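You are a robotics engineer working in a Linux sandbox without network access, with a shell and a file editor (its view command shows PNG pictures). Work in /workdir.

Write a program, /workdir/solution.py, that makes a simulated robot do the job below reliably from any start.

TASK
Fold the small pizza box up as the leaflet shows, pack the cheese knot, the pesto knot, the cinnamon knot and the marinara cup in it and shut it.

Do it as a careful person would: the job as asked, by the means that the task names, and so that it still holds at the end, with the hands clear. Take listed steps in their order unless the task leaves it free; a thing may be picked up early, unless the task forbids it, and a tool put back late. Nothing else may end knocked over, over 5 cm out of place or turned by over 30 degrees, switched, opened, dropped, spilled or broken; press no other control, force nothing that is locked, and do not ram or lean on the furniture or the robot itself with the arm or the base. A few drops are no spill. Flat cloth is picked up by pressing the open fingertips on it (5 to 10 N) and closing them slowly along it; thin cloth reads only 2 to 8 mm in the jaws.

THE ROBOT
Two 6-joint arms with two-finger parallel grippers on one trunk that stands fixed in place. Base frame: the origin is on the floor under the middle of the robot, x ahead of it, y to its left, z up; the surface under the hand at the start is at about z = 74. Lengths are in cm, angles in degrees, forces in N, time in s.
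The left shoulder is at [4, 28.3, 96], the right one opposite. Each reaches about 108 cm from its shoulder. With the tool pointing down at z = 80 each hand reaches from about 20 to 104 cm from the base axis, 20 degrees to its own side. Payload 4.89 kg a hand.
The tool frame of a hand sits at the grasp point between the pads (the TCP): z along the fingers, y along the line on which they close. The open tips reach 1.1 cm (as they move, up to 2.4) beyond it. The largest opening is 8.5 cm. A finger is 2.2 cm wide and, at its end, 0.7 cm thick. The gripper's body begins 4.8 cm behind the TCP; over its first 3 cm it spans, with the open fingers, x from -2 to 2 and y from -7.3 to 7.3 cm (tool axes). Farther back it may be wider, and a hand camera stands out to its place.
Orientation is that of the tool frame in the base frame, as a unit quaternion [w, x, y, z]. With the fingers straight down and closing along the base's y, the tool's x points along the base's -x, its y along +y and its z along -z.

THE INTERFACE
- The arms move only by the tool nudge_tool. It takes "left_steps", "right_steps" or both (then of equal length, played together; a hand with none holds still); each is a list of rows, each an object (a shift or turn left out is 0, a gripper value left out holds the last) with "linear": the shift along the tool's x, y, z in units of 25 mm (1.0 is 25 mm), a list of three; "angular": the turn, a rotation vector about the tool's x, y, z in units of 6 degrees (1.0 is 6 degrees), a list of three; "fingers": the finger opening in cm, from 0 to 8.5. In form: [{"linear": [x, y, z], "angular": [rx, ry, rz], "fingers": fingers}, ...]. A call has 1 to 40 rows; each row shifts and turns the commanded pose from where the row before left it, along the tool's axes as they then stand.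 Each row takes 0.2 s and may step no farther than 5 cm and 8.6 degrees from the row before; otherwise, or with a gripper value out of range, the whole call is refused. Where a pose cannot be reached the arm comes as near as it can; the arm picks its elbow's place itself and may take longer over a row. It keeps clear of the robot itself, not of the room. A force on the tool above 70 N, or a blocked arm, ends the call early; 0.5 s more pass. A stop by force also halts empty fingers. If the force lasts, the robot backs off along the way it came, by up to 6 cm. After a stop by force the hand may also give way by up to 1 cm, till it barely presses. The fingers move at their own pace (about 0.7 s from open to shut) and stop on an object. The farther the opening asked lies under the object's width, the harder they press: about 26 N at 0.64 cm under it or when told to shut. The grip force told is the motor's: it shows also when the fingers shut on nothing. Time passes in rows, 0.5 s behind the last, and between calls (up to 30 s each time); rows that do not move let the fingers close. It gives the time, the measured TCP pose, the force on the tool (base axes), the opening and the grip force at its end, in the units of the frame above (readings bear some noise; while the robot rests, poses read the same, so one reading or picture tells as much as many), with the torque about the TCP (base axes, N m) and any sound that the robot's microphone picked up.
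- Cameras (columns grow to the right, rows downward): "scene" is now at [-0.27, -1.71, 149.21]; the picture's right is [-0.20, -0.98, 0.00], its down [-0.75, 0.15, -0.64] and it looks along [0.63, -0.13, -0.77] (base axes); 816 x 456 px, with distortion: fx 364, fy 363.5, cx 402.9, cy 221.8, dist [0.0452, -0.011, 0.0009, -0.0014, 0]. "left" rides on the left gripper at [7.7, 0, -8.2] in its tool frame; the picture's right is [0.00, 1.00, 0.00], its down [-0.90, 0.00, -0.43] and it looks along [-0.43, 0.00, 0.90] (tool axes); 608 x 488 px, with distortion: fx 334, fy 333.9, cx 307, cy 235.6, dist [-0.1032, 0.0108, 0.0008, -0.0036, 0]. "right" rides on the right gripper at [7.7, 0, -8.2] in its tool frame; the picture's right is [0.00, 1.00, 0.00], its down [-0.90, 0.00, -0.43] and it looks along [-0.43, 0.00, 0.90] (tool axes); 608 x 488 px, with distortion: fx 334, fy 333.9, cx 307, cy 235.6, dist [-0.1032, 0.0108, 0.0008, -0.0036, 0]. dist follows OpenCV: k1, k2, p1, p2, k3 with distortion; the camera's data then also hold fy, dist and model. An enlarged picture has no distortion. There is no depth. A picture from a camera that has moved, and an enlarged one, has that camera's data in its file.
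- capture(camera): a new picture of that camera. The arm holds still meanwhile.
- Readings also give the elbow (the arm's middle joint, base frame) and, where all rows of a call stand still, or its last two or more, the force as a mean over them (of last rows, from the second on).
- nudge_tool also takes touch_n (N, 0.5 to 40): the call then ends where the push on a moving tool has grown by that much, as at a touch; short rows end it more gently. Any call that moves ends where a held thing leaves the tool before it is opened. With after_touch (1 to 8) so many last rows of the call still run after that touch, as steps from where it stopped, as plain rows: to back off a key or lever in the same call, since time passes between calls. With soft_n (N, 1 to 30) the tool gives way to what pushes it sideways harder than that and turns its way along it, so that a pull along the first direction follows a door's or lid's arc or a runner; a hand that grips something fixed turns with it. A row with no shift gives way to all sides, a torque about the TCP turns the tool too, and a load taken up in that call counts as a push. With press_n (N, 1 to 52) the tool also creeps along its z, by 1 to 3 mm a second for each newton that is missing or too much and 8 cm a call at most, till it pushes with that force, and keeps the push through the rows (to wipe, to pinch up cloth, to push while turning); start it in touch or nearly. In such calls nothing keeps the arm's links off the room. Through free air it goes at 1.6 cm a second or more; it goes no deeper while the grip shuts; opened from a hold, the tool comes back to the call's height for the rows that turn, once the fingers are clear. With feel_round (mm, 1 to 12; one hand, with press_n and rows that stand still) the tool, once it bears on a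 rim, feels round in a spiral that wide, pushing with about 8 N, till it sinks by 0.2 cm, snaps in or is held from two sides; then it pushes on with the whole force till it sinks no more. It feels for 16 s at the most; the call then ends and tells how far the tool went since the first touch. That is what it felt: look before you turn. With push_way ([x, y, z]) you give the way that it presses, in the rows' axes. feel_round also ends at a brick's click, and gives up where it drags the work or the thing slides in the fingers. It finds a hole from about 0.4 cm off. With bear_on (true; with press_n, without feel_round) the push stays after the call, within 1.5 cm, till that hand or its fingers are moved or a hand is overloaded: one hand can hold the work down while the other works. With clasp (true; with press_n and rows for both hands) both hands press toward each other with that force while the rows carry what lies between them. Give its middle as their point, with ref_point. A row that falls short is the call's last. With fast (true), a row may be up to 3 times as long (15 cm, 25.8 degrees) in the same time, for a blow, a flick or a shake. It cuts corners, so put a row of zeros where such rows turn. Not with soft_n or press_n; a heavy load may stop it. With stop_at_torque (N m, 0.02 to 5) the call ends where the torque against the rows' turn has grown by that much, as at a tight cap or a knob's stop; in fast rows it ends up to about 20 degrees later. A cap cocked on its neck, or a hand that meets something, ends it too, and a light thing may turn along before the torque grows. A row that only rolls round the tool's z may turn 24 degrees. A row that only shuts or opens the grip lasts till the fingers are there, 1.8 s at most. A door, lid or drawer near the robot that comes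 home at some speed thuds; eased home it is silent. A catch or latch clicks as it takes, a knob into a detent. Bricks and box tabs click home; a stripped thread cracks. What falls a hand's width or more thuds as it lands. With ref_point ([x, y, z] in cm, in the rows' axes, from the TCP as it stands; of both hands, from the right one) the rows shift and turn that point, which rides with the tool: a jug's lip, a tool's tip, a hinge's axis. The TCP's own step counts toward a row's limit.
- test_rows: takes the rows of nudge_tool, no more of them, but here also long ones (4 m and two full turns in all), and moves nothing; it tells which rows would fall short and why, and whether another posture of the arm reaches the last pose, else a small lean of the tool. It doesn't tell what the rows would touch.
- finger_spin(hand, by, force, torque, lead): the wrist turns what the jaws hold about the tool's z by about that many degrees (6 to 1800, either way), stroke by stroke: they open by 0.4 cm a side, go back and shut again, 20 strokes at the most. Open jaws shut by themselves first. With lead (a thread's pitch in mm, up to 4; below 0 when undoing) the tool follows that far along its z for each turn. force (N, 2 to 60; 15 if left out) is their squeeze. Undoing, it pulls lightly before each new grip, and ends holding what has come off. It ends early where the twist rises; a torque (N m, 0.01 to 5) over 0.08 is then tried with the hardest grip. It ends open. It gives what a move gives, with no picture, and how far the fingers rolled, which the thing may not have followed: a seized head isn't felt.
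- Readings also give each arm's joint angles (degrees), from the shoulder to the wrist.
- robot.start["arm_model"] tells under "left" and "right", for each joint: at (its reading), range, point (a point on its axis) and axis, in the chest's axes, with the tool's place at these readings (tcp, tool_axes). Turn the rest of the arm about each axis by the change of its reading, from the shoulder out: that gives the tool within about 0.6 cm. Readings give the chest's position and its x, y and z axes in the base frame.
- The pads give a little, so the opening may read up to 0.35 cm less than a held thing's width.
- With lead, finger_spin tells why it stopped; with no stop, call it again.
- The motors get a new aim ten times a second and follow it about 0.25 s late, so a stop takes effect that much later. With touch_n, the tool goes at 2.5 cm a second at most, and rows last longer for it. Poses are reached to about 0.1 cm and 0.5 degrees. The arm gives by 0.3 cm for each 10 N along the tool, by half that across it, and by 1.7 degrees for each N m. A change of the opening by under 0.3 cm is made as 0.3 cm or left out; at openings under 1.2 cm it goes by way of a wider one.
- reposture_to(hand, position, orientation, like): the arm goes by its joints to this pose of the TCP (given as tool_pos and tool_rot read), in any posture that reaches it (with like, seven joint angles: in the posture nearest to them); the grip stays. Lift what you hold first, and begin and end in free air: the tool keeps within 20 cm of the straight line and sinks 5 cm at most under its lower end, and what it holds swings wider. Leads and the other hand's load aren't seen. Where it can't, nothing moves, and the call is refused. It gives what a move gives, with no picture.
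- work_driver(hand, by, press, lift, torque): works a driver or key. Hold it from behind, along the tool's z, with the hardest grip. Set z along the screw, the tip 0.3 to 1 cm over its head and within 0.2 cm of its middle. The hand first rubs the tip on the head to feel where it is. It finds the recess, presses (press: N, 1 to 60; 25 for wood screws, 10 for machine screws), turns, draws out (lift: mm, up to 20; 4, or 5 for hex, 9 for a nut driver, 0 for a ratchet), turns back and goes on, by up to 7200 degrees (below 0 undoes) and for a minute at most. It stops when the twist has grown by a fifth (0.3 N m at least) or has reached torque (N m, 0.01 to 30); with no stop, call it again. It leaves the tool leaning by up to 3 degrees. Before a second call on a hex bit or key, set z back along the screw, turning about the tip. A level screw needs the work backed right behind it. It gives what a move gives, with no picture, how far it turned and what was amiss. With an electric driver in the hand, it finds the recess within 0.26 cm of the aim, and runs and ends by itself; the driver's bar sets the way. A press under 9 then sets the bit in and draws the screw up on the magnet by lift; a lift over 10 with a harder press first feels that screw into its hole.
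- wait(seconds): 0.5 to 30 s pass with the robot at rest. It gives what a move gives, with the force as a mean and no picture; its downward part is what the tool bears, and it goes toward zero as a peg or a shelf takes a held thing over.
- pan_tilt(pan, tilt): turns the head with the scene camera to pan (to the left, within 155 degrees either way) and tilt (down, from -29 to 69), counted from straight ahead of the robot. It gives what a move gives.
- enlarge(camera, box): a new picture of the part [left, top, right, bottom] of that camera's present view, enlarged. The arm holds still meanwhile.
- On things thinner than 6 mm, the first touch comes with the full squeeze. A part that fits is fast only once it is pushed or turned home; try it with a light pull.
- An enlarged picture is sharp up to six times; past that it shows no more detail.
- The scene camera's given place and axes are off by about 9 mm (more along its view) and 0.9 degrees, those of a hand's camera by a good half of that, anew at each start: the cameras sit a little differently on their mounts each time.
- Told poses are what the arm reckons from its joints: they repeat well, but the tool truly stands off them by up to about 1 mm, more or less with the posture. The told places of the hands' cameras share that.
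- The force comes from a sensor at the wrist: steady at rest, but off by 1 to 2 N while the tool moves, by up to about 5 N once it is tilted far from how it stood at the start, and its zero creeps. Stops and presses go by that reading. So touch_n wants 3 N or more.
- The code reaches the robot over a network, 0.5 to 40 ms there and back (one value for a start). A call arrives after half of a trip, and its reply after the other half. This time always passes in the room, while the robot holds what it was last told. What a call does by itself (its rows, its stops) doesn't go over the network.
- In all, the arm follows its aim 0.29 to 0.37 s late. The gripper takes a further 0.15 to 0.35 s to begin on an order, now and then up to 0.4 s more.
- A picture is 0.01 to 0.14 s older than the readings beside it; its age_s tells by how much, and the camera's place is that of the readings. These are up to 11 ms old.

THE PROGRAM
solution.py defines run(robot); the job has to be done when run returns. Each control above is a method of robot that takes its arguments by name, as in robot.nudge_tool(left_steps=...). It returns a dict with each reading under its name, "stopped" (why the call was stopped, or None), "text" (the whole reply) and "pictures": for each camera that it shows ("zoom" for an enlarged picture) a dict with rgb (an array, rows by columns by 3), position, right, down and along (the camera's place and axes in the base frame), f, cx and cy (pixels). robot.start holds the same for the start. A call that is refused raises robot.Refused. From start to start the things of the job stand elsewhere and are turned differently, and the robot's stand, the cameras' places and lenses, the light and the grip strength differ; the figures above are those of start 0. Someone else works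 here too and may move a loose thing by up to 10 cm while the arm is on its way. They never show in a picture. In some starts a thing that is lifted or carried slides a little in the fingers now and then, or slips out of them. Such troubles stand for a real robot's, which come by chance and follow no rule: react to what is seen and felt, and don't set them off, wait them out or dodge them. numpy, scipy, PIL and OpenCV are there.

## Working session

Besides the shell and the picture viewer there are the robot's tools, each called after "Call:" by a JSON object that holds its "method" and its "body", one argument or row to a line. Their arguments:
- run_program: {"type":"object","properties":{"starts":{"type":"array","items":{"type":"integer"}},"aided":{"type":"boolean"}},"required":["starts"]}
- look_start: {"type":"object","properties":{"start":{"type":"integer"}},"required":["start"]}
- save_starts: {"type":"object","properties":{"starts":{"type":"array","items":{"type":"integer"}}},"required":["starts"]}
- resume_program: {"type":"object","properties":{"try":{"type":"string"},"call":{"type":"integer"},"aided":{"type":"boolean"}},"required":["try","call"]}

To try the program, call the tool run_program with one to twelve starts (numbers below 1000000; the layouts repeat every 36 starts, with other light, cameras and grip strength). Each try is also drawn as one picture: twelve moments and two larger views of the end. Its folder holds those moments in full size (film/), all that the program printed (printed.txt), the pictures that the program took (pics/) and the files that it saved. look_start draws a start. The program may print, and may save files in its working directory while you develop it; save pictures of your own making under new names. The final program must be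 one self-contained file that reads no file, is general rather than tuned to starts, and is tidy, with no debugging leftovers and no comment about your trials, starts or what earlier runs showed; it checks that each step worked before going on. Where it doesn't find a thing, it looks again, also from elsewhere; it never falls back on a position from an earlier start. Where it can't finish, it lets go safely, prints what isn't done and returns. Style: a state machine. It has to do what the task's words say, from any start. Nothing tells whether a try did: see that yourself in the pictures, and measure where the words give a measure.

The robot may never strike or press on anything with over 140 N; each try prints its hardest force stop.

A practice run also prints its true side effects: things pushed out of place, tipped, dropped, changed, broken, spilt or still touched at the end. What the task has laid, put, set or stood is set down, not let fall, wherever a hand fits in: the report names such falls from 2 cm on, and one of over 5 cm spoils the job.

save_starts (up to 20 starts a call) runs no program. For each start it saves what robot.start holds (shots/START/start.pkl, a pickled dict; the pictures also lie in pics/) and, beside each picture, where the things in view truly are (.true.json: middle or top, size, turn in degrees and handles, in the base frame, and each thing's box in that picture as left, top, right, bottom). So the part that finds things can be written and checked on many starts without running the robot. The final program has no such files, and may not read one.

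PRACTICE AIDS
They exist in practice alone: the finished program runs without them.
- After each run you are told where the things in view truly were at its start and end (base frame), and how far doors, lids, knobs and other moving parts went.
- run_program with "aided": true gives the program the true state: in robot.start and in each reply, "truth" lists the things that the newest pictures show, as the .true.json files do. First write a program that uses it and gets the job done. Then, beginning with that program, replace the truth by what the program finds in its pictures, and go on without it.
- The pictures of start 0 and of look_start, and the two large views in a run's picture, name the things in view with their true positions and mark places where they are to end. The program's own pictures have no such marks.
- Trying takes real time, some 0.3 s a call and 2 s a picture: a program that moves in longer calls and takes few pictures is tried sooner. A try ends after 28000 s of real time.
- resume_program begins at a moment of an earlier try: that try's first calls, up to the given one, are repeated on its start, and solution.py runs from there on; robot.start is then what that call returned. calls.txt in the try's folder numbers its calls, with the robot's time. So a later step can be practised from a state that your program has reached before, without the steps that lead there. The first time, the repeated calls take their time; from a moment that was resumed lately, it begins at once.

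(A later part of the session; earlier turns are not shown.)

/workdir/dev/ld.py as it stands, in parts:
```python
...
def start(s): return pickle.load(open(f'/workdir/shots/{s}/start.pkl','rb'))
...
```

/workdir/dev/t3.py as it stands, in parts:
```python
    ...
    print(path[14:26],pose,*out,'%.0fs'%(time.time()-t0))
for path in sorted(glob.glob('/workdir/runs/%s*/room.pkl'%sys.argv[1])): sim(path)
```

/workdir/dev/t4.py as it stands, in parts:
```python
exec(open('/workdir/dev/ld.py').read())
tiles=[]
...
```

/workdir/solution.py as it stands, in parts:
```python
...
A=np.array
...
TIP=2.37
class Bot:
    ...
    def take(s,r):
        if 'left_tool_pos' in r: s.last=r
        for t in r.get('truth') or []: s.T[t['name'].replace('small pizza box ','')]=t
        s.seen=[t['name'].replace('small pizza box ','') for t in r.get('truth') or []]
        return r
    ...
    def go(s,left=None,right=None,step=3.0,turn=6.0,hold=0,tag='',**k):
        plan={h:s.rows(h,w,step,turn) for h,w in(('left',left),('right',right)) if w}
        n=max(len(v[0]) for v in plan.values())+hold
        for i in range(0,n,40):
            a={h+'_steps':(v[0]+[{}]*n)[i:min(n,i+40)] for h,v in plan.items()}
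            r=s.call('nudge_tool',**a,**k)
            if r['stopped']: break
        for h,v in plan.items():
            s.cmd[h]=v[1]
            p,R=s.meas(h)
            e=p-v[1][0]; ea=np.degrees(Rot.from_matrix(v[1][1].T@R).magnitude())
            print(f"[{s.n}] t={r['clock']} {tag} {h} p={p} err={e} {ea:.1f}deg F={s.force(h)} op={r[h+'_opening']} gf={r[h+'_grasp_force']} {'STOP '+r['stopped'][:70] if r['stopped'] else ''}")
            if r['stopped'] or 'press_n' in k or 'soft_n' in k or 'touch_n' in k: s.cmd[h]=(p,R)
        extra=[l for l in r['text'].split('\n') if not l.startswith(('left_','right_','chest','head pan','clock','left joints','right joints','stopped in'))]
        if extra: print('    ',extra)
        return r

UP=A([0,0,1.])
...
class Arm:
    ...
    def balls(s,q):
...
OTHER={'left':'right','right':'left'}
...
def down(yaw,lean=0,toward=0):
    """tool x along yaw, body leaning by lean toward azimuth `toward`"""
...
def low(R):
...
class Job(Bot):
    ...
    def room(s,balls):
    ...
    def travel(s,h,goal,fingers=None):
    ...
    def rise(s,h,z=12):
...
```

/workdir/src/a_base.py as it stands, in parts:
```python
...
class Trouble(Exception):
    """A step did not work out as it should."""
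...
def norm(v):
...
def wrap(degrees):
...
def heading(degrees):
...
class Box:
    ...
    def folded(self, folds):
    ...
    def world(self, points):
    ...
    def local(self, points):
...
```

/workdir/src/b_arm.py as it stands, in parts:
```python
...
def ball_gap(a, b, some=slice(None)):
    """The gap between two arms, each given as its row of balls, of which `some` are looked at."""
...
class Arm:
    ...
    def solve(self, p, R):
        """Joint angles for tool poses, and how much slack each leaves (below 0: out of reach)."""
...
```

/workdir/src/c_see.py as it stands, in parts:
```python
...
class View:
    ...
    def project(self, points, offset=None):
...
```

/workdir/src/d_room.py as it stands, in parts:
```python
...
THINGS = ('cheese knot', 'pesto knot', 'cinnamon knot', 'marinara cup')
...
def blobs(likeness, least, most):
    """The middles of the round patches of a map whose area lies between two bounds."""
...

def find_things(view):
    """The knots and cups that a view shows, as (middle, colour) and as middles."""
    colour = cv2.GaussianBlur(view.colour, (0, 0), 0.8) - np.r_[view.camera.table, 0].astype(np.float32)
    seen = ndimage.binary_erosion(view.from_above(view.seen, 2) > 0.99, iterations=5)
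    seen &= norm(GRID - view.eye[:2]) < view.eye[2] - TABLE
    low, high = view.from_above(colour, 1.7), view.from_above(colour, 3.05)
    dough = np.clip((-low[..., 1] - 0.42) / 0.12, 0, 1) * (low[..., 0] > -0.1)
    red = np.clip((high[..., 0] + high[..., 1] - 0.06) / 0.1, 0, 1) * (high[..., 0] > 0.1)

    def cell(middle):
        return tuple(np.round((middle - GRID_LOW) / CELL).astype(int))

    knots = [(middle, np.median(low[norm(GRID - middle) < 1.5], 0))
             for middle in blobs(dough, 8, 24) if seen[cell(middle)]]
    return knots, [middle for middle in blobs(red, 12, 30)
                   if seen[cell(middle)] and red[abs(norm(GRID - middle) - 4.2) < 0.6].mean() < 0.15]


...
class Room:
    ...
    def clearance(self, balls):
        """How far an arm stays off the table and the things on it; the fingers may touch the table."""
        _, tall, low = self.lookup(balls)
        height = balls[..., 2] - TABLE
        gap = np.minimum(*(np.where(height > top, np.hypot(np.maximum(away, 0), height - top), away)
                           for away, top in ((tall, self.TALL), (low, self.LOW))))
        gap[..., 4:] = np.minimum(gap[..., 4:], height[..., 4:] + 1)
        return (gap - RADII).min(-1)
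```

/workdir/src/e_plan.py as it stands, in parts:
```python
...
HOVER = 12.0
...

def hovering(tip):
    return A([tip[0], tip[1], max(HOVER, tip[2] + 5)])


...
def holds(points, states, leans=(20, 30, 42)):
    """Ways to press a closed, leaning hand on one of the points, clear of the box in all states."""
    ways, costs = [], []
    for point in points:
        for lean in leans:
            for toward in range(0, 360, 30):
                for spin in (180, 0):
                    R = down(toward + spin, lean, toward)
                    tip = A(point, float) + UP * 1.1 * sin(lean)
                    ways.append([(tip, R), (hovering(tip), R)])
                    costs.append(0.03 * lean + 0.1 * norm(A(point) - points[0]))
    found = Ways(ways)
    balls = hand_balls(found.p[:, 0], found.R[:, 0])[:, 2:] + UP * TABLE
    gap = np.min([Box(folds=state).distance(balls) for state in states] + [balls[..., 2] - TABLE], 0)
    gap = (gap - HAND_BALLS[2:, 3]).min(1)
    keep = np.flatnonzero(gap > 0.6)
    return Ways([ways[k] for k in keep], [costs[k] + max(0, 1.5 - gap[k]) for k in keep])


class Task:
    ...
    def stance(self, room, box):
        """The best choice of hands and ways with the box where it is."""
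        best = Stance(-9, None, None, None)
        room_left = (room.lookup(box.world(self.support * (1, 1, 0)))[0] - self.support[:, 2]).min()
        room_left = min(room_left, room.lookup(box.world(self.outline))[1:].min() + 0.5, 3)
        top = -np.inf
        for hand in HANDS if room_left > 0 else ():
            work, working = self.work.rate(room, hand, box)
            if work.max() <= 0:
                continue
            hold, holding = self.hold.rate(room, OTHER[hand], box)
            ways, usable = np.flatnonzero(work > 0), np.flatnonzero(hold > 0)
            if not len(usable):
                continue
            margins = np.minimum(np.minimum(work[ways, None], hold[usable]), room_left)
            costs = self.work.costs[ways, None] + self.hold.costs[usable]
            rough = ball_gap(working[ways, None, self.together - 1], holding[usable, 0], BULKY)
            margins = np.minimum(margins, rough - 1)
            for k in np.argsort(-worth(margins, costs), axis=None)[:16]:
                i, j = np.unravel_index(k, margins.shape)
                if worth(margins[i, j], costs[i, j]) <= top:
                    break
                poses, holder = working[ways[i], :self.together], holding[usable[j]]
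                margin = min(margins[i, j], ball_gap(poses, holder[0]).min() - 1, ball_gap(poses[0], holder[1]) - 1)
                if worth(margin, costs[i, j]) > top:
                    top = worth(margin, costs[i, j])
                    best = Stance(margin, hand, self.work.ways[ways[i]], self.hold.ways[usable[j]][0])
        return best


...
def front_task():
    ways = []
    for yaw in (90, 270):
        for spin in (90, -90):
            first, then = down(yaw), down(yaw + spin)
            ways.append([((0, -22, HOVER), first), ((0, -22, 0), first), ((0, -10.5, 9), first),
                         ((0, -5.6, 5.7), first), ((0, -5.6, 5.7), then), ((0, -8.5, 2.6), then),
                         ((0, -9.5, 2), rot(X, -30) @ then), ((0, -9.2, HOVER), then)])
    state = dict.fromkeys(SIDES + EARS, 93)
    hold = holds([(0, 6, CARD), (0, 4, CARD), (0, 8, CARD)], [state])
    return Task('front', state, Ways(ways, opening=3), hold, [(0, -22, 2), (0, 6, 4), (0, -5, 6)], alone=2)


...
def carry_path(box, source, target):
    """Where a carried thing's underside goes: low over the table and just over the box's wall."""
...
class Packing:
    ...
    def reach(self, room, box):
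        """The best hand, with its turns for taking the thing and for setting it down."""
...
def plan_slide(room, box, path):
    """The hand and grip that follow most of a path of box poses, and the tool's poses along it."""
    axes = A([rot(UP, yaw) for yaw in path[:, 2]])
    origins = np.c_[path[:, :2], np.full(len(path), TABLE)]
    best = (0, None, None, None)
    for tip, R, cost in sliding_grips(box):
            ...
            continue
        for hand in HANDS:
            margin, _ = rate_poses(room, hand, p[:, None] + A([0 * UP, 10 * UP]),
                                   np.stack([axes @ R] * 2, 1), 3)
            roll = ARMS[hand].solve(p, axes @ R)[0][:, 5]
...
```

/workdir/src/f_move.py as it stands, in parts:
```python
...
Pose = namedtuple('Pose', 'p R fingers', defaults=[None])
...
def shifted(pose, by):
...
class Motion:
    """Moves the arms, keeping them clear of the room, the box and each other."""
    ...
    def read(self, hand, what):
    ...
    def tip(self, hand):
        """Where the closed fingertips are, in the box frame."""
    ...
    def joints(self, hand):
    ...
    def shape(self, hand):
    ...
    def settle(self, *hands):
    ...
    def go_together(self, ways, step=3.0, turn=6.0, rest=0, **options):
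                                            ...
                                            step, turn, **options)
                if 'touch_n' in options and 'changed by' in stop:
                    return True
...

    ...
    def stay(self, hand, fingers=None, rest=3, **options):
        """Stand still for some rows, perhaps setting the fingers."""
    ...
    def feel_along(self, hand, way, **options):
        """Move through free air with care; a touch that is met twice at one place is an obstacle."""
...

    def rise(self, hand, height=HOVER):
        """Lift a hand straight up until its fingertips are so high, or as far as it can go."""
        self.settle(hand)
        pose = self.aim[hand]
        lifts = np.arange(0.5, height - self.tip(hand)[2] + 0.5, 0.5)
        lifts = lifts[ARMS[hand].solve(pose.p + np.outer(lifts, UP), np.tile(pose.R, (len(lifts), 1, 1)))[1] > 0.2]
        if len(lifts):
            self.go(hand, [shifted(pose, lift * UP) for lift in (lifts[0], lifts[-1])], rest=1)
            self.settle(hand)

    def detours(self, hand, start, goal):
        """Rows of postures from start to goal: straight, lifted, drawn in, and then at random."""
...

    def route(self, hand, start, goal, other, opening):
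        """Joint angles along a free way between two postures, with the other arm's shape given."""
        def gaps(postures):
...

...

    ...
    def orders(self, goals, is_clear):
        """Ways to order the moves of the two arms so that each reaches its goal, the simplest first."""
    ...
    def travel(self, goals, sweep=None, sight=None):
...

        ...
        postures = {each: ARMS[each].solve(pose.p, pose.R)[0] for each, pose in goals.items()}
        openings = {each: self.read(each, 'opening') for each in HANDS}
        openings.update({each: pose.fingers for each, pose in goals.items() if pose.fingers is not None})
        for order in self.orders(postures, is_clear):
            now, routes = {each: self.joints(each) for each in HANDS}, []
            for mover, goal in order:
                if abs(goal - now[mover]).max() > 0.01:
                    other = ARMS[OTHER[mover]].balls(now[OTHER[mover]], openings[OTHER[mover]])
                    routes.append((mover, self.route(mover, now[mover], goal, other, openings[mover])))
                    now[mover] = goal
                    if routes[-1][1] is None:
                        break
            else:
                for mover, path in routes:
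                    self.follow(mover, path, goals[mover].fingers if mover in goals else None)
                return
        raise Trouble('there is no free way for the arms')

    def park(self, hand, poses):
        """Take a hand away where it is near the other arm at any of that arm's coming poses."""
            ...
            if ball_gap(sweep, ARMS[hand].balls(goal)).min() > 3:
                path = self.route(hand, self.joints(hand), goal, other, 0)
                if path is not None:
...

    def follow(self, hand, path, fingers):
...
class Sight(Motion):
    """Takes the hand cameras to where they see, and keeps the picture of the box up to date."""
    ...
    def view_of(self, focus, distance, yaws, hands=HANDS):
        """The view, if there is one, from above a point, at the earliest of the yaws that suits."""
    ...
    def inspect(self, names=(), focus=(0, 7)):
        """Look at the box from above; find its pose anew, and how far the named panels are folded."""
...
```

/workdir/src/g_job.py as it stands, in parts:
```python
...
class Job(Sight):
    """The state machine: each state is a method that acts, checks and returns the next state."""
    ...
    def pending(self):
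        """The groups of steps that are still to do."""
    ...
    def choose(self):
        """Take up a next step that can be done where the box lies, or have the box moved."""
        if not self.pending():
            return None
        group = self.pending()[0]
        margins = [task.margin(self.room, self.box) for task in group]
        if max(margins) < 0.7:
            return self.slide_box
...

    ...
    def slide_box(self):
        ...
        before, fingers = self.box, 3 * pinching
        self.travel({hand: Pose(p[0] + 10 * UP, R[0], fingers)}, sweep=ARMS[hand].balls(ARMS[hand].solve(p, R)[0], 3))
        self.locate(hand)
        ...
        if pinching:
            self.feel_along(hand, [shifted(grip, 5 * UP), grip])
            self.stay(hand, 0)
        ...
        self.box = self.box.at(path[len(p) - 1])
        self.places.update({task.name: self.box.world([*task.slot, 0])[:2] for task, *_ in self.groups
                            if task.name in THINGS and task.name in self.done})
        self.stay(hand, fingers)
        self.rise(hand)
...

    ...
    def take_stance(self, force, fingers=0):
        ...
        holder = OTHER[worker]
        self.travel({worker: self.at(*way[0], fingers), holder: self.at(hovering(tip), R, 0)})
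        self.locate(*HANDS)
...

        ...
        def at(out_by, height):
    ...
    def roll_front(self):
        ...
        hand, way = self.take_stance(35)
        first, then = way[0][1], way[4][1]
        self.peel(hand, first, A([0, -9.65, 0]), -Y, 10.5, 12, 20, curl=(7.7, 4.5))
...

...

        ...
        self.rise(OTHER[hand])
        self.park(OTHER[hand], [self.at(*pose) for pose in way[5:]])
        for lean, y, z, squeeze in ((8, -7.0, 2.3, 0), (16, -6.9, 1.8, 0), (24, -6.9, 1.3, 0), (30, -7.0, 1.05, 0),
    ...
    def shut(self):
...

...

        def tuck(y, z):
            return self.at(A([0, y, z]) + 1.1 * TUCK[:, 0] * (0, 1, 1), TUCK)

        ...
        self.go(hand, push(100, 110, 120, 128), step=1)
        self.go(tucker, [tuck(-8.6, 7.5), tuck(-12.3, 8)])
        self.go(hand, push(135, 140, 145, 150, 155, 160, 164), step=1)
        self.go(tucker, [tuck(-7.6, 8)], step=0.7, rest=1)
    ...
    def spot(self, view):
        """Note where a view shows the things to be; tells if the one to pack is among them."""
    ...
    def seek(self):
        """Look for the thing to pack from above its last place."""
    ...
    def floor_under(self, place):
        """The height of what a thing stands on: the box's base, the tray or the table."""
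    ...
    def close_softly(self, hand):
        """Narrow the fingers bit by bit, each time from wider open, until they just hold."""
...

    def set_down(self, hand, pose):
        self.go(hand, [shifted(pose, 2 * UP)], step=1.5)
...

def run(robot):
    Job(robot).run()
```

```bash
cd /workdir && ls runs/039_start0/pics | head -5; python3 - <<'E'
p='/workdir/src/d_room.py'; s=open(p).read()
s=s.replace('''        gap = np.minimum(*(np.where(height > top, np.hypot(np.maximum(away, 0), height - top), away)
                           for away, top in ((tall, self.TALL), (low, self.LOW))))
''','''        gap = np.minimum(*(np.where((away > 0) & (over > 0), np.hypot(away, over), np.maximum(away, over))
                           for away, over in ((tall, height - self.TALL), (low, height - self.LOW))))
''')
s=s.replace('''def find_things(view):
''','''def doughy(colour):
    """How much colours, taken against the table's, look like a knot."""
    return np.clip((-colour[..., 1] - 0.42) / 0.12, 0, 1) * (colour[..., 0] > -0.1)


def find_things(view):
''').replace("""    dough = np.clip((-low[..., 1] - 0.42) / 0.12, 0, 1) * (low[..., 0] > -0.1)
""","").replace("blobs(dough, 8, 24)","blobs(doughy(low), 8, 24)")
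open(p,'w').write(s)
p='/workdir/src/g_job.py'; s=open(p).read()
s=s.replace(" * TUCK[:, 0] * (0, 1, 1), TUCK)"," * TUCK[:, 0], TUCK)")
s=s.replace("""tuck(-12.3, 8)])
""","""tuck(-12.3, 8)], rest=1)
        self.settle(tucker)
""")
s=s.replace("""        self.places.update({task.name: self.box.world([*task.slot, 0])[:2] for task, *_ in self.groups
                            if task.name in THINGS and task.name in self.done})
""","")
s=s.replace("""        if not self.pending():
            return None
""","""        if not self.pending():
            return None
        self.places.update({name: self.box.world([*slot, 0])[:2] for name, slot in zip(THINGS, SLOTS)
                            if name in self.done})
""")
old=s[s.index("    def set_down(self, hand, pose):"):s.index("def run(robot):")]
new='''    def carries(self, hand):
        """Whether the thing is still between the fingers, by their force or else by a look."""
        if self.read(hand, 'grasp_force') > 0.8:
            return True
        view, pose = self.picture(hand), self.pose(hand)
        points = pose.p + A([(x, y, 0.8) for x in (0, 1) for y in (-1, 0, 1)]) @ pose.R.T
        return doughy(view.read(view.colour, view.project(points))[:, :2] - view.camera.table).mean() > 0.5

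    def carry(self, hand, path):
        """Take the held thing along a path and lower it at the end; tells if it got there."""
        for first in [0, *range(1, len(path) - 1, 8)]:
            leg = path[first:min(first + 8, len(path) - 1)] if first else path[:1]
            self.go(hand, leg, step=2, rest=2)
            if not self.carries(hand):
                self.places[self.task.name] = leg[len(leg) // 2].p[:2]
                return False
        if self.go(hand, [shifted(path[-1], 1.5 * UP)], step=1, touch_n=6) and self.tip(hand)[2] > 3:
            raise Trouble('the thing meets something on its way down')
        self.go(hand, path[-1:], step=0.4, rest=1, touch_n=5)
        self.places[self.task.name] = path[-1].p[:2]
        return True

    def pack(self):
        """Take the next thing gently, carry it low into the box and set it down in its slot."""
        name, slot = self.task.name, self.task.slot
        _, hand, first, then = self.task.reach(self.room, self.box)
        expected, target = self.places[name], self.box.world([*slot, CARD + 2.7])
        line = np.linspace([*expected, TABLE + 9], target, 6)
        sweep = ARMS[hand].solve(line, A([down(yaw) for yaw in np.linspace(first, then, 6)]))[0]
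        self.travel({hand: Pose(A([*expected, TABLE + 13]), down(first), 7)}, sweep=ARMS[hand].balls(sweep, 7))
        if not self.spot(self.picture(hand)):
            self.seek()
            return self.choose
        place = self.places[name]
        if norm(place - expected) > 1.5:
            return self.choose
        grip = Pose(A([*place, TABLE + self.floor_under(place) + 2.65]), down(first))
        self.feel_along(hand, [shifted(grip, 7 * UP), grip])
        self.close_softly(hand)
        path = carry_path(self.box, place, target[:2]) + 2.65 * UP
        path = list(map(Pose, path, map(down, np.linspace(first, then, len(path)))))
        try:
            self.carry(hand, path + [Pose(target, down(then))])
        except Trouble:
            reached = norm(A([pose.p for pose in path]) - self.pose(hand).p).argmin()
            self.carry(hand, path[reached::-1] + [grip])
        self.stay(hand, self.read(hand, 'opening') + 1.3)
        self.rise(hand)
        if not any(map(self.spot, self.inspect(focus=(0, 0)))):
            self.seek()
        return self.judge(norm(self.box.local(A([*self.places[name], TABLE]))[:2] - slot) < 1.5)


'''
s=s.replace(old,new)
open(p,'w').write(s)
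E
cat > dev/z_dev.py <<'E'


# ======================================================= development hook (not in the final program)
import pickle, time, base64, zlib, builtins, traceback
np.set_printoptions(precision=2, suppress=True, linewidth=200)
_log = open('log.txt', 'w')
def L(*a): _log.write(' '.join(str(x) for x in a) + '\n'); _log.flush()
def print(*a): builtins.print(*a); L('!!', *a)
def short(n): return ''.join(w[0] for w in n.split()).upper() if ' ' in n else n.upper()
class Spy:
    def __init__(s, robot):
        s.r, s.start, s.Refused, s.n, s.T, s.clock, s.lastmove = robot, robot.start, robot.Refused, 0, {}, 0, 0
        s.take(robot.start)
    def take(s, r):
        s.seen = set()
        for t in r.get('truth') or []:
            n = t['name'].replace('small pizza box ', '').replace('lid wing', 'wing').replace('lid flap', 'flap')
            s.T[n] = t; s.seen.add(n)
        if 'clock' in r: s.clock, s.lastmove = r['clock'], s.n
        return r
    def __getattr__(s, name):
        def call(**k):
            s.n += 1; r = s.take(getattr(s.r, name)(**k))
            if name != 'capture':
                extra = [l[:150] for l in r['text'].split('\n') if not l.startswith(('left_', 'right_', 'chest', 'head pan', 'clock', 'left joints', 'right joints', 'stops so far'))]
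                J = s.job
                for h in HANDS:
                    if h + '_steps' in k:
                        L(f"  [{s.n}] t={s.clock} {h[0]} n{len(k[h+'_steps'])} tip {J.box.local(A(r[h+'_tool_pos'])+Rotation.from_quat(np.roll(r[h+'_tool_rot'],-1)).as_matrix()[:,2]*TIP)} F {A(r[h+'_force'])@J.box.axes} op {r[h+'_opening']} gf {r[h+'_grasp_force']}", *extra, '|', s.state())
            return r
        return call
    def box(s):
        if 'small pizza box' not in s.T: return None
        b = s.T['small pizza box']
        return Box([*b['centre'][:2], b['yaw']], {n: s.T[n]['now'] for n in BLANK if n in s.T and 'now' in s.T[n]})
    def state(s):
        b = s.box()
        if b is None: return ''
        return f"{b.pose} " + ' '.join(f"{short(n)}={b.folds[n]:.0f}" for n in BLANK if n in s.seen and abs(b.folds[n]) > 1.5)
DATA = []
def compare(self, tag, names=()):
    t = self.robot.box()
    if t is None: L(f' ~ {tag}', self.box.pose, ' '.join(f"{short(n)} {self.box.folds[n]:.0f}" for n in names)); return
    L(f' ~ [{self.robot.n}] {tag} err', np.r_[t.local(self.box.origin)[:2], wrap(self.box.pose[2] - t.pose[2])], ' '.join(f"{short(n)} {self.box.folds[n]:.0f}/{t.folds[n]:.0f}" for n in names))
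def cheat(self, names):
    t = self.robot.box()
    if OVERRIDE and t is not None:
        self.box = self.box.folded({n: t.folds[n] for n in BLANK if n not in self.locked})
        if OVERRIDE > 1 or norm((self.box.pose - t.pose)[:2]) > 0.7: self.box = self.box.at(t.pose)
_picture, _locate, _inspect, _choose, _judge = Sight.picture, Sight.locate, Sight.inspect, Job.choose, Job.judge
def picture(self, hand):
    v = _picture(self, hand); t = self.robot.box()
    DATA.append(dict(n=self.robot.n, hand=hand, other=self.shape(OTHER[hand]), tag=getattr(self, 'tag', None), task=self.task and self.task.name, prior=(self.box.pose, self.box.folds), locked=self.locked,
                     truth=t and (t.pose, t.folds), seen=set(self.robot.seen), things={n: self.robot.T[n]['centre'] for n in THINGS if n in self.robot.T}, camera=dict(vars(self.cameras[hand]))))
    return v
def looked(original, tag):
    def wrapper(self, *a, **k):
        names = (a[0] if a else ()) if tag == 'inspect' else ()
        self.tag = (tag, names, self.robot.n); out = []
        try:
            out = original(self, *a, **k)
        except Trouble as e:
            L(' ~ FAILED', tag, e)
            if not OVERRIDE or 'free way' in str(e) or 'short' in str(e): raise
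            self.box = self.box.at(self.robot.box().pose)
        finally:
            self.tag = None
        compare(self, tag, names); cheat(self, names)
        return out
    return wrapper
def choose(self):
    if self.views: self.views = []; compare(self, 'survey'); L(' things', {short(n): p - self.robot.T[n]['centre'][:2] if n in self.robot.T else p for n, p in self.places.items()})
    state = dict(maps=np.round(self.room.maps * 4).clip(-127, 127).astype(np.int8), box=(self.box.pose, self.box.folds), cameras={h: vars(c) for h, c in self.cameras.items()}, places=self.places, done=self.done, locked=self.locked)
    pickle.dump(state, open(f'state{self.robot.lastmove}.pkl', 'wb')); pickle.dump(DATA, open('looks.pkl', 'wb'))
    t0 = time.time(); nxt = _choose(self)
    if nxt: L(f'== [{self.robot.lastmove}] t={self.robot.clock} {nxt.__name__} {self.task.name if nxt.__name__ not in ("slide_box", "give_up") else ""} box {self.box.pose}')
    if nxt and STOP and self.task and self.task.name == STOP: return None
    return nxt
def judge(self, worked):
    L(' ~ judge', self.task.name, 'ok' if worked else 'NOT OK'); return _judge(self, worked)
Sight.picture, Sight.locate, Sight.inspect, Job.choose, Job.judge = picture, looked(_locate, 'locate'), looked(_inspect, 'inspect'), choose, judge
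def run(robot):
    spy = Spy(robot); job = spy.job = Job(spy); t0 = time.process_time()
    if RESUME:
        s = pickle.loads(zlib.decompress(base64.b64decode(RESUME)))
        job.room.maps = s['maps'].astype(np.float32) / 4; job.box = Box(*s['box']); job.places.update(s['places']); job.done, job.locked = s['done'], s['locked']
        for h in HANDS: vars(job.cameras[h]).update(s['cameras'][h])
        job.find_blank = job.choose
    try:
        job.run()
    except Exception:
        L(traceback.format_exc()); raise
    finally:
        pickle.dump(DATA, open('looks.pkl', 'wb')); L(f'== END t={spy.clock} calls {spy.n} cpu {time.process_time() - t0:.0f}', spy.state())
E
cat > dev/mk.py <<'E'
#!/usr/bin/env python3
# usage: mk.py [final] [o=1] [stop=name] [resume=runs/040_start0/state123.pkl]
import sys,glob,base64,zlib,py_compile
a=dict(x.split('=',1) if '=' in x else (x,1) for x in sys.argv[1:])
s=''.join(open(f).read() for f in sorted(glob.glob('/workdir/src/[a-y]_*.py')))
if 'final' not in a:
    r=base64.b64encode(zlib.compress(open(a['resume'],'rb').read(),9)).decode() if 'resume' in a else ''
    s+=f"\n\nOVERRIDE={a.get('o',0)}\nSTOP={a.get('stop')!r}\nRESUME={r!r}\n"+open('/workdir/dev/z_dev.py').read()+(open(a['extra']).read() if 'extra' in a else '')
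open('/workdir/solution.py','w').write(s); py_compile.compile('/workdir/solution.py',doraise=True); print('ok',len(s))
E
chmod +x dev/mk.py; dev/mk.py o=1; python3 -m pyflakes solution.py 2>&1 | head
```

```text
000_left.json
000_left.png
000_right.json
000_right.png
000_scene.json
ok 95193
python3.13: No module named pyflakes
```

```bash
cd /workdir && cat > dev/mock.py <<'E'
exec(open('/workdir/dev/ld.py').read())
class Refused(Exception): pass
class Robot:
    Refused=Refused
    def __init__(s,st):
        s.p={h:A(st[h+'_tool_pos'],float) for h in HANDS}; s.R={h:down(180) for h in HANDS}; s.op={h:8.5 for h in HANDS}; s.t=0; s.n=0; s.F={h:np.zeros(3) for h in HANDS}; s.gf=0; s.mingap=9; s.start=s.reply()
    def reply(s,stop=None):
        r={'stopped':stop,'text':''}
        for h in HANDS: r.update({h+'_tool_pos':s.p[h],h+'_tool_rot':np.roll(Rotation.from_matrix(s.R[h]).as_quat(),1),h+'_opening':s.op[h],h+'_force':s.F[h],h+'_grasp_force':3})
        return r
    def nudge_tool(s,**k):
        s.n+=1; n=0
        for h in HANDS:
            rows=k.get(h+'_steps',[]); assert len(rows)<=40; n=max(n,len(rows)); p0=s.p[h]
            for r in rows:
                d=A(r['linear'])*2.5; w=A(r['angular'])*6; assert norm(d)<=5 and norm(w)<=8.6,(d,w)
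                s.p[h]=s.p[h]+s.R[h]@d; s.R[h]=s.R[h]@Rotation.from_rotvec(w,degrees=True).as_matrix(); s.op[h]=r.get('fingers',s.op[h]); assert 0<=s.op[h]<=8.5
                q,sl=ARMS[h].solve(s.p[h],s.R[h]); o=OTHER[h]
                g=ball_gap(ARMS[h].balls(q,s.op[h]),ARMS[o].balls(ARMS[o].solve(s.p[o],s.R[o])[0],s.op[o]))
                if sl<0 or g<0: print('   BAD',s.job.task and s.job.task.name,h,'slack %.1f gap %.1f'%(sl,g),s.job.tip(h))
            if rows and k.get('touch_n')==4: s.p[h]=s.p[h]+1.2*UP; s.t+=2; return s.reply('changed by')
            if rows and s.job.task and s.job.task.name in list(BLANK)+['front']:
                nm=s.job.task.name; s.F[h]=s.job.box.axes@heading(BLANK[nm].out if nm in BLANK else -90)*(22 if nm in BLANK else 12)*(s.job.tip(h)[2]<0.1 and norm(s.p[h]-p0)>.2)
            if rows and s.op[h]==0 and s.job.task and s.job.task.name=='front' and s.job.tip(h)[2]==3: s.op[h]=1
        s.t+=.5+.2*n*(2.5 if 'touch_n' in k else 1)
        return s.reply()
def inspect(self,names=(),focus=(0,7)):
    v=self.view_of(self.box.world([*focus,0]),38,self.box.pose[2]+A((0,180,30,210,-30,150,60,240,-60,120)))
    if not v: print('   no view')
    return v
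def spot(self,view): return True
Sight.picture=lambda s,h:1; Sight.locate=lambda s,*h:None; Sight.inspect=inspect; Job.spot=spot
_c=Job.choose
def choose(self):
    t0=time.time(); n=_c(self)
    if n: self.log.append(f"{'SLIDE' if n.__name__=='slide_box' else ''.join(w[0] for w in self.task.name.split())}@{self.robot.t:.0f}")
    return n
Job.choose=choose
def judge(self,w): self.done.add(self.task.name); self.locked=(); self.box=self.box.folded(WALLED) if self.task.name=='front' else self.box; return self.choose
Job.judge=judge
for path in sorted(glob.glob('/workdir/runs/%s*/room.pkl'%sys.argv[1])):
    maps,pose,things,yaw=pickle.load(open(path,'rb')); st=start(int(path.split('start')[1].split('/')[0]))
    for h in HANDS: st[h+'_tool_pos'][2]=115
    R=Robot(st); J=R.job=Job(R); J.room.maps=maps; J.box=Box(pose); J.places.update(things); J.find_blank=J.choose; J.log=[]; t0=time.time()
    J.run(); print(path[14:26],*J.log,'calls',R.n,'cpu %.0f'%(time.time()-t0),flush=True)
E
timeout 550 python3 dev/mock.py 039 2>&1 | cut -c1-260 | head -70
```

```text
roll front: there is no free way for the arms
039_start0/r rs@0 ls@48 rbe@99 SLIDE@138 lbe@168 lfe@201 rfe@232 f@267 f@321 SLIDE@401 lw@421 f@470 rw@512 SLIDE@559 l@583 r@616 ck@651 pk@679 ck@707 mc@736 s@765 calls 333 cpu 12
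   BAD front left slack 19.0 gap -1.2 [0.   4.   0.85]
   BAD front left slack 19.0 gap -1.2 [0.   4.   0.85]
039_start12/ ls@0 SLIDE@48 rs@77 lfe@126 lbe@160 rfe@194 rbe@226 f@263 SLIDE@341 f@360 lw@408 rw@452 SLIDE@501 l@527 r@563 ck@599 pk@635 ck@665 mc@697 s@725 calls 313 cpu 10
fold panel: there is no free way for the arms
fold panel: there is no free way for the arms
fold panel: there is no free way for the arms
fold panel: there is no free way for the arms
fold panel: there is no free way for the arms
fold panel: there is no free way for the arms
fold panel: there is no free way for the arms
fold panel: there is no free way for the arms
fold panel: there is no free way for the arms
fold panel: there is no free way for the arms
fold panel: there is no free way for the arms
fold panel: there is no free way for the arms
fold panel: there is no free way for the arms
fold panel: there is no free way for the arms
fold panel: there is no free way for the arms
Not done: right wing, left wing, flap, lift, raise, cheese knot, pesto knot, cinnamon knot, marinara cup, shut
039_start2/r SLIDE@0 rs@18 SLIDE@69 ls@86 rbe@136 lbe@173 SLIDE@212 lfe@229 SLIDE@267 SLIDE@296 rfe@314 f@356 f@435 f@483 f@518 f@552 f@587 f@621 f@656 f@690 f@725 f@759 f@794 f@828 f@863 f@897 f@932 calls 383 cpu 12
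   BAD right front ear left slack 5.8 gap -0.5 [-12.93  36.7   35.63]
   BAD right front ear left slack 5.8 gap -0.5 [-12.93  36.7   35.63]
039_start29/ ls@0 SLIDE@52 rs@70 rfe@117 lfe@153 lbe@185 rbe@225 f@264 lw@349 f@394 rw@442 SLIDE@488 l@516 r@549 ck@590 pk@623 ck@658 mc@691 s@716 calls 306 cpu 10
039_start30/ SLIDE@0 rs@17 SLIDE@67 ls@82 lbe@135 rbe@170 SLIDE@209 lfe@224 SLIDE@259 rfe@277 SLIDE@314 f@348 rw@430 SLIDE@483 f@499 lw@550 SLIDE@595 l@627 r@657 ck@698 pk@720 ck@742 mc@770 s@793 calls 332 cpu 12
039_start4/r rs@0 SLIDE@48 ls@63 rbe@108 lbe@144 rfe@180 lfe@215 SLIDE@257 f@285 rw@374 f@422 SLIDE@469 lw@504 l@552 r@584 ck@626 pk@655 ck@685 mc@711 s@734 calls 312 cpu 8
```

```bash
cd /workdir && python3 - <<'E'
p='/workdir/src/e_plan.py'; s=open(p).read()
s=s.replace('''def hovering(tip):
    return A([tip[0], tip[1], max(HOVER, tip[2] + 5)])
''','''def hovering(tip, R=down(0)):
    """Where a fingertip waits before it comes down along its own axis."""
    return tip + R[:, 2] / R[2, 2] * max(HOVER - tip[2], 5)
''')
s=s.replace("ways.append([(tip, R), (hovering(tip), R)])","ways.append([(tip, R), (hovering(tip, R), R)])")
s=s.replace("""                margin = min(margins[i, j], ball_gap(poses, holder[0]).min() - 1, ball_gap(poses[0], holder[1]) - 1)
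""","""                margin = min(margins[i, j], ball_gap(poses, holder[0]).min() - 1,
                             ball_gap(poses[[0, -1]], holder[1]).min() - 1)
""")
s=s.replace("""                         ((0, -5.6, 5.7), first), ((0, -5.6, 5.7), then), ((0, -8.5, 2.6), then),
""","""                         ((0, -5.6, 5.7), first), ((0, -5.6, 5.7), down(yaw + spin / 2)),
                         ((0, -5.6, 5.7), then), ((0, -8.5, 2.6), then),
""")
s=s.replace("""p[:, None] + A([0 * UP, 10 * UP]),
                                   np.stack([axes @ R] * 2, 1), 3)""","""np.stack([p, p - 10 * axes @ R[:, 2]], 1),
                                   np.stack([axes @ R] * 2, 1), 3)""")
open(p,'w').write(s)
p='/workdir/src/f_move.py'; s=open(p).read()
old=s[s.index("    def rise(self"):s.index("    def detours(")]
new='''    def rise(self, hand, height=HOVER):
        """Draw a hand back along its axis until its fingertips are so high, or as far as it can go."""
        self.settle(hand)
        p, R, _ = self.aim[hand]
        way = [Pose(p + R[:, 2] / R[2, 2] * lift, R) for lift in np.arange(0.5, height - self.tip(hand)[2] + 0.5, 0.5)]
        way = [pose for pose in way if ARMS[hand].solve(pose.p, R)[1] > 0.2]
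        if way:
            self.go(hand, [way[0], way[-1]], rest=1)
            self.settle(hand)

'''
s=s.replace(old,new)
open(p,'w').write(s)
p='/workdir/src/g_job.py'; s=open(p).read()
s=s.replace("self.at(hovering(tip), R, 0)","self.at(hovering(tip, R), R, 0)").replace("first, then = way[0][1], way[4][1]","first, then = way[0][1], way[-1][1]").replace("for pose in way[5:]]","for pose in way[-3:]]")
s=s.replace("Pose(p[0] + 10 * UP, R[0], fingers)","Pose(p[0] - 10 * R[0, :, 2], R[0], fingers)").replace("[shifted(grip, 5 * UP), grip]","[shifted(grip, -5 * grip.R[:, 2]), grip]")
open(p,'w').write(s)
E
cat >> dev/mock.py <<'E'
E
python3 - <<'E'
p='/workdir/dev/mock.py'; s=open(p).read()
s=s.replace("for path in sorted(glob","""_t=Motion.travel
def travel(self,goals,**k):
    try: return _t(self,goals,**k)
    except Trouble:
        pickle.dump((goals,k,self.reading,self.box.pose,self.box.folds,self.room.maps),open('/tmp/fail.pkl','wb')); raise SystemExit('no way')
Motion.travel=travel
for path in sorted(glob""")
open(p,'w').write(s)
E
timeout 550 python3 dev/mock.py 039 2>&1 | cut -c1-260 | head -40
```

```text
039_start0/r rs@0 ls@48 rbe@97 SLIDE@136 lfe@166 lbe@197 rfe@232 f@266 SLIDE@344 lw@364 f@412 rw@457 SLIDE@505 l@530 r@560 ck@598 pk@626 ck@653 mc@683 s@712 calls 307 cpu 9
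039_start12/ ls@0 SLIDE@48 rs@77 lfe@122 lbe@152 rfe@188 rbe@221 f@254 SLIDE@333 f@351 lw@402 rw@445 SLIDE@491 l@521 r@553 ck@592 pk@628 ck@658 mc@690 s@718 calls 312 cpu 10
   BAD right back ear left slack 8.7 gap -0.7 [-28.26 -44.64  35.63]
   BAD right back ear left slack 8.7 gap -0.7 [-28.26 -44.64  35.63]
039_start2/r SLIDE@0 rs@18 SLIDE@64 ls@79 rbe@125 lfe@162 SLIDE@198 lbe@215 rfe@250 SLIDE@287 f@318 rw@398 f@442 SLIDE@488 lw@504 SLIDE@550 l@577 r@605 ck@643 pk@670 ck@695 mc@720 s@746 calls 327 cpu 8
   BAD left front ear left slack 5.1 gap -0.9 [10.9  75.51 35.63]
   BAD left front ear left slack 4.8 gap -0.7 [10.9  75.51 35.63]
   BAD left front ear left slack 4.8 gap -0.7 [10.9  75.51 35.63]
   BAD lift left slack 11.9 gap -0.1 [ -7.42 -67.21  35.63]
   BAD lift left slack 11.9 gap -0.1 [ -7.42 -67.21  35.63]
039_start29/ ls@0 SLIDE@48 rs@64 lfe@115 rfe@153 lbe@186 rbe@226 f@266 lw@350 f@396 rw@441 SLIDE@487 l@515 r@545 ck@585 pk@622 ck@657 mc@689 s@715 calls 303 cpu 9
039_start30/ SLIDE@0 rs@17 SLIDE@66 ls@80 rbe@127 lbe@161 SLIDE@194 rfe@211 SLIDE@246 lfe@265 SLIDE@300 SLIDE@328 f@347 rw@430 SLIDE@476 f@492 lw@540 SLIDE@588 l@619 r@649 ck@690 pk@712 ck@734 mc@762 s@785 calls 338 cpu 13
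   BAD right back ear left slack 6.2 gap -0.2 [ -5.33 -74.11  35.63]
   BAD right back ear left slack 5.6 gap -0.7 [ -5.33 -74.11  35.63]
   BAD right back ear left slack 5.6 gap -0.7 [ -5.33 -74.11  35.63]
   BAD left back ear left slack 12.5 gap -0.4 [-11.35 -51.03  47.63]
   BAD left back ear left slack 12.5 gap -0.4 [-11.35 -51.03  47.63]
039_start4/r rs@0 SLIDE@48 ls@63 rbe@109 lbe@146 rfe@182 lfe@215 SLIDE@256 f@284 rw@372 f@420 SLIDE@466 lw@501 l@548 r@574 ck@612 pk@641 ck@670 mc@697 s@720 calls 309 cpu 7
```

```bash
cd /workdir && python3 - <<'E'
p='/workdir/src/f_move.py'; s=open(p).read()
old=s[s.index("        openings = {each: self.read(each, 'opening')"):s.index("        raise Trouble('there is no free way for the arms')")]
new='''        for order in self.orders(postures, is_clear):
            now, moves = {each: (self.joints(each), self.read(each, 'opening')) for each in HANDS}, []
            for mover, goal in order:
                (start, opening), other = now[mover], ARMS[OTHER[mover]].balls(*now[OTHER[mover]])
                if abs(goal - start).max() > 0.01:
                    fingers = goals[mover].fingers if mover in goals else None
                    now[mover] = goal, opening if fingers is None else fingers
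                    path = self.route(mover, start, *now[mover], other)
                    if path is None:
                        break
                    moves.append((mover, path, fingers))
            else:
                for move in moves:
                    self.follow(*move)
                return
'''
s=s.replace(old,new).replace("def route(self, hand, start, goal, other, opening):","def route(self, hand, start, goal, opening, other):").replace("self.route(hand, self.joints(hand), goal, other, 0)","self.route(hand, self.joints(hand), goal, 0, other)")
open(p,'w').write(s)
E
timeout 550 python3 dev/mock.py 039 2>&1 | cut -c1-260 | head -40; dev/mk.py o=1
```

```text
039_start0/r rs@0 ls@48 rbe@97 SLIDE@136 lfe@166 lbe@197 rfe@232 f@266 SLIDE@344 lw@364 f@412 rw@457 SLIDE@505 l@530 r@560 ck@598 pk@626 ck@653 mc@683 s@712 calls 307 cpu 9
039_start12/ ls@0 SLIDE@48 rs@77 lfe@122 lbe@152 rfe@188 rbe@221 f@254 SLIDE@333 f@351 lw@402 rw@445 SLIDE@491 l@521 r@553 ck@592 pk@628 ck@658 mc@690 s@718 calls 312 cpu 9
039_start2/r SLIDE@0 rs@18 SLIDE@64 ls@79 rbe@125 lfe@160 SLIDE@197 lbe@214 rfe@249 SLIDE@286 f@317 rw@397 f@441 SLIDE@487 lw@503 SLIDE@549 l@576 r@604 ck@642 pk@669 ck@694 mc@719 s@745 calls 327 cpu 8
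039_start29/ ls@0 SLIDE@48 rs@64 lfe@115 rfe@152 lbe@186 rbe@225 f@266 lw@349 f@395 rw@440 SLIDE@486 l@514 r@544 ck@584 pk@621 ck@655 mc@688 s@714 calls 303 cpu 9
039_start30/ SLIDE@0 rs@17 SLIDE@66 ls@80 rbe@127 lbe@161 SLIDE@194 rfe@211 SLIDE@246 lfe@265 SLIDE@300 SLIDE@328 f@347 rw@430 SLIDE@476 f@492 lw@540 SLIDE@588 l@619 r@649 ck@690 pk@712 ck@734 mc@762 s@785 calls 338 cpu 13
039_start4/r rs@0 SLIDE@48 ls@63 rbe@109 lbe@146 rfe@182 lfe@215 SLIDE@256 f@284 rw@371 f@419 SLIDE@466 lw@501 l@548 r@574 ck@611 pk@640 ck@670 mc@696 s@719 calls 309 cpu 6
ok 95318
```

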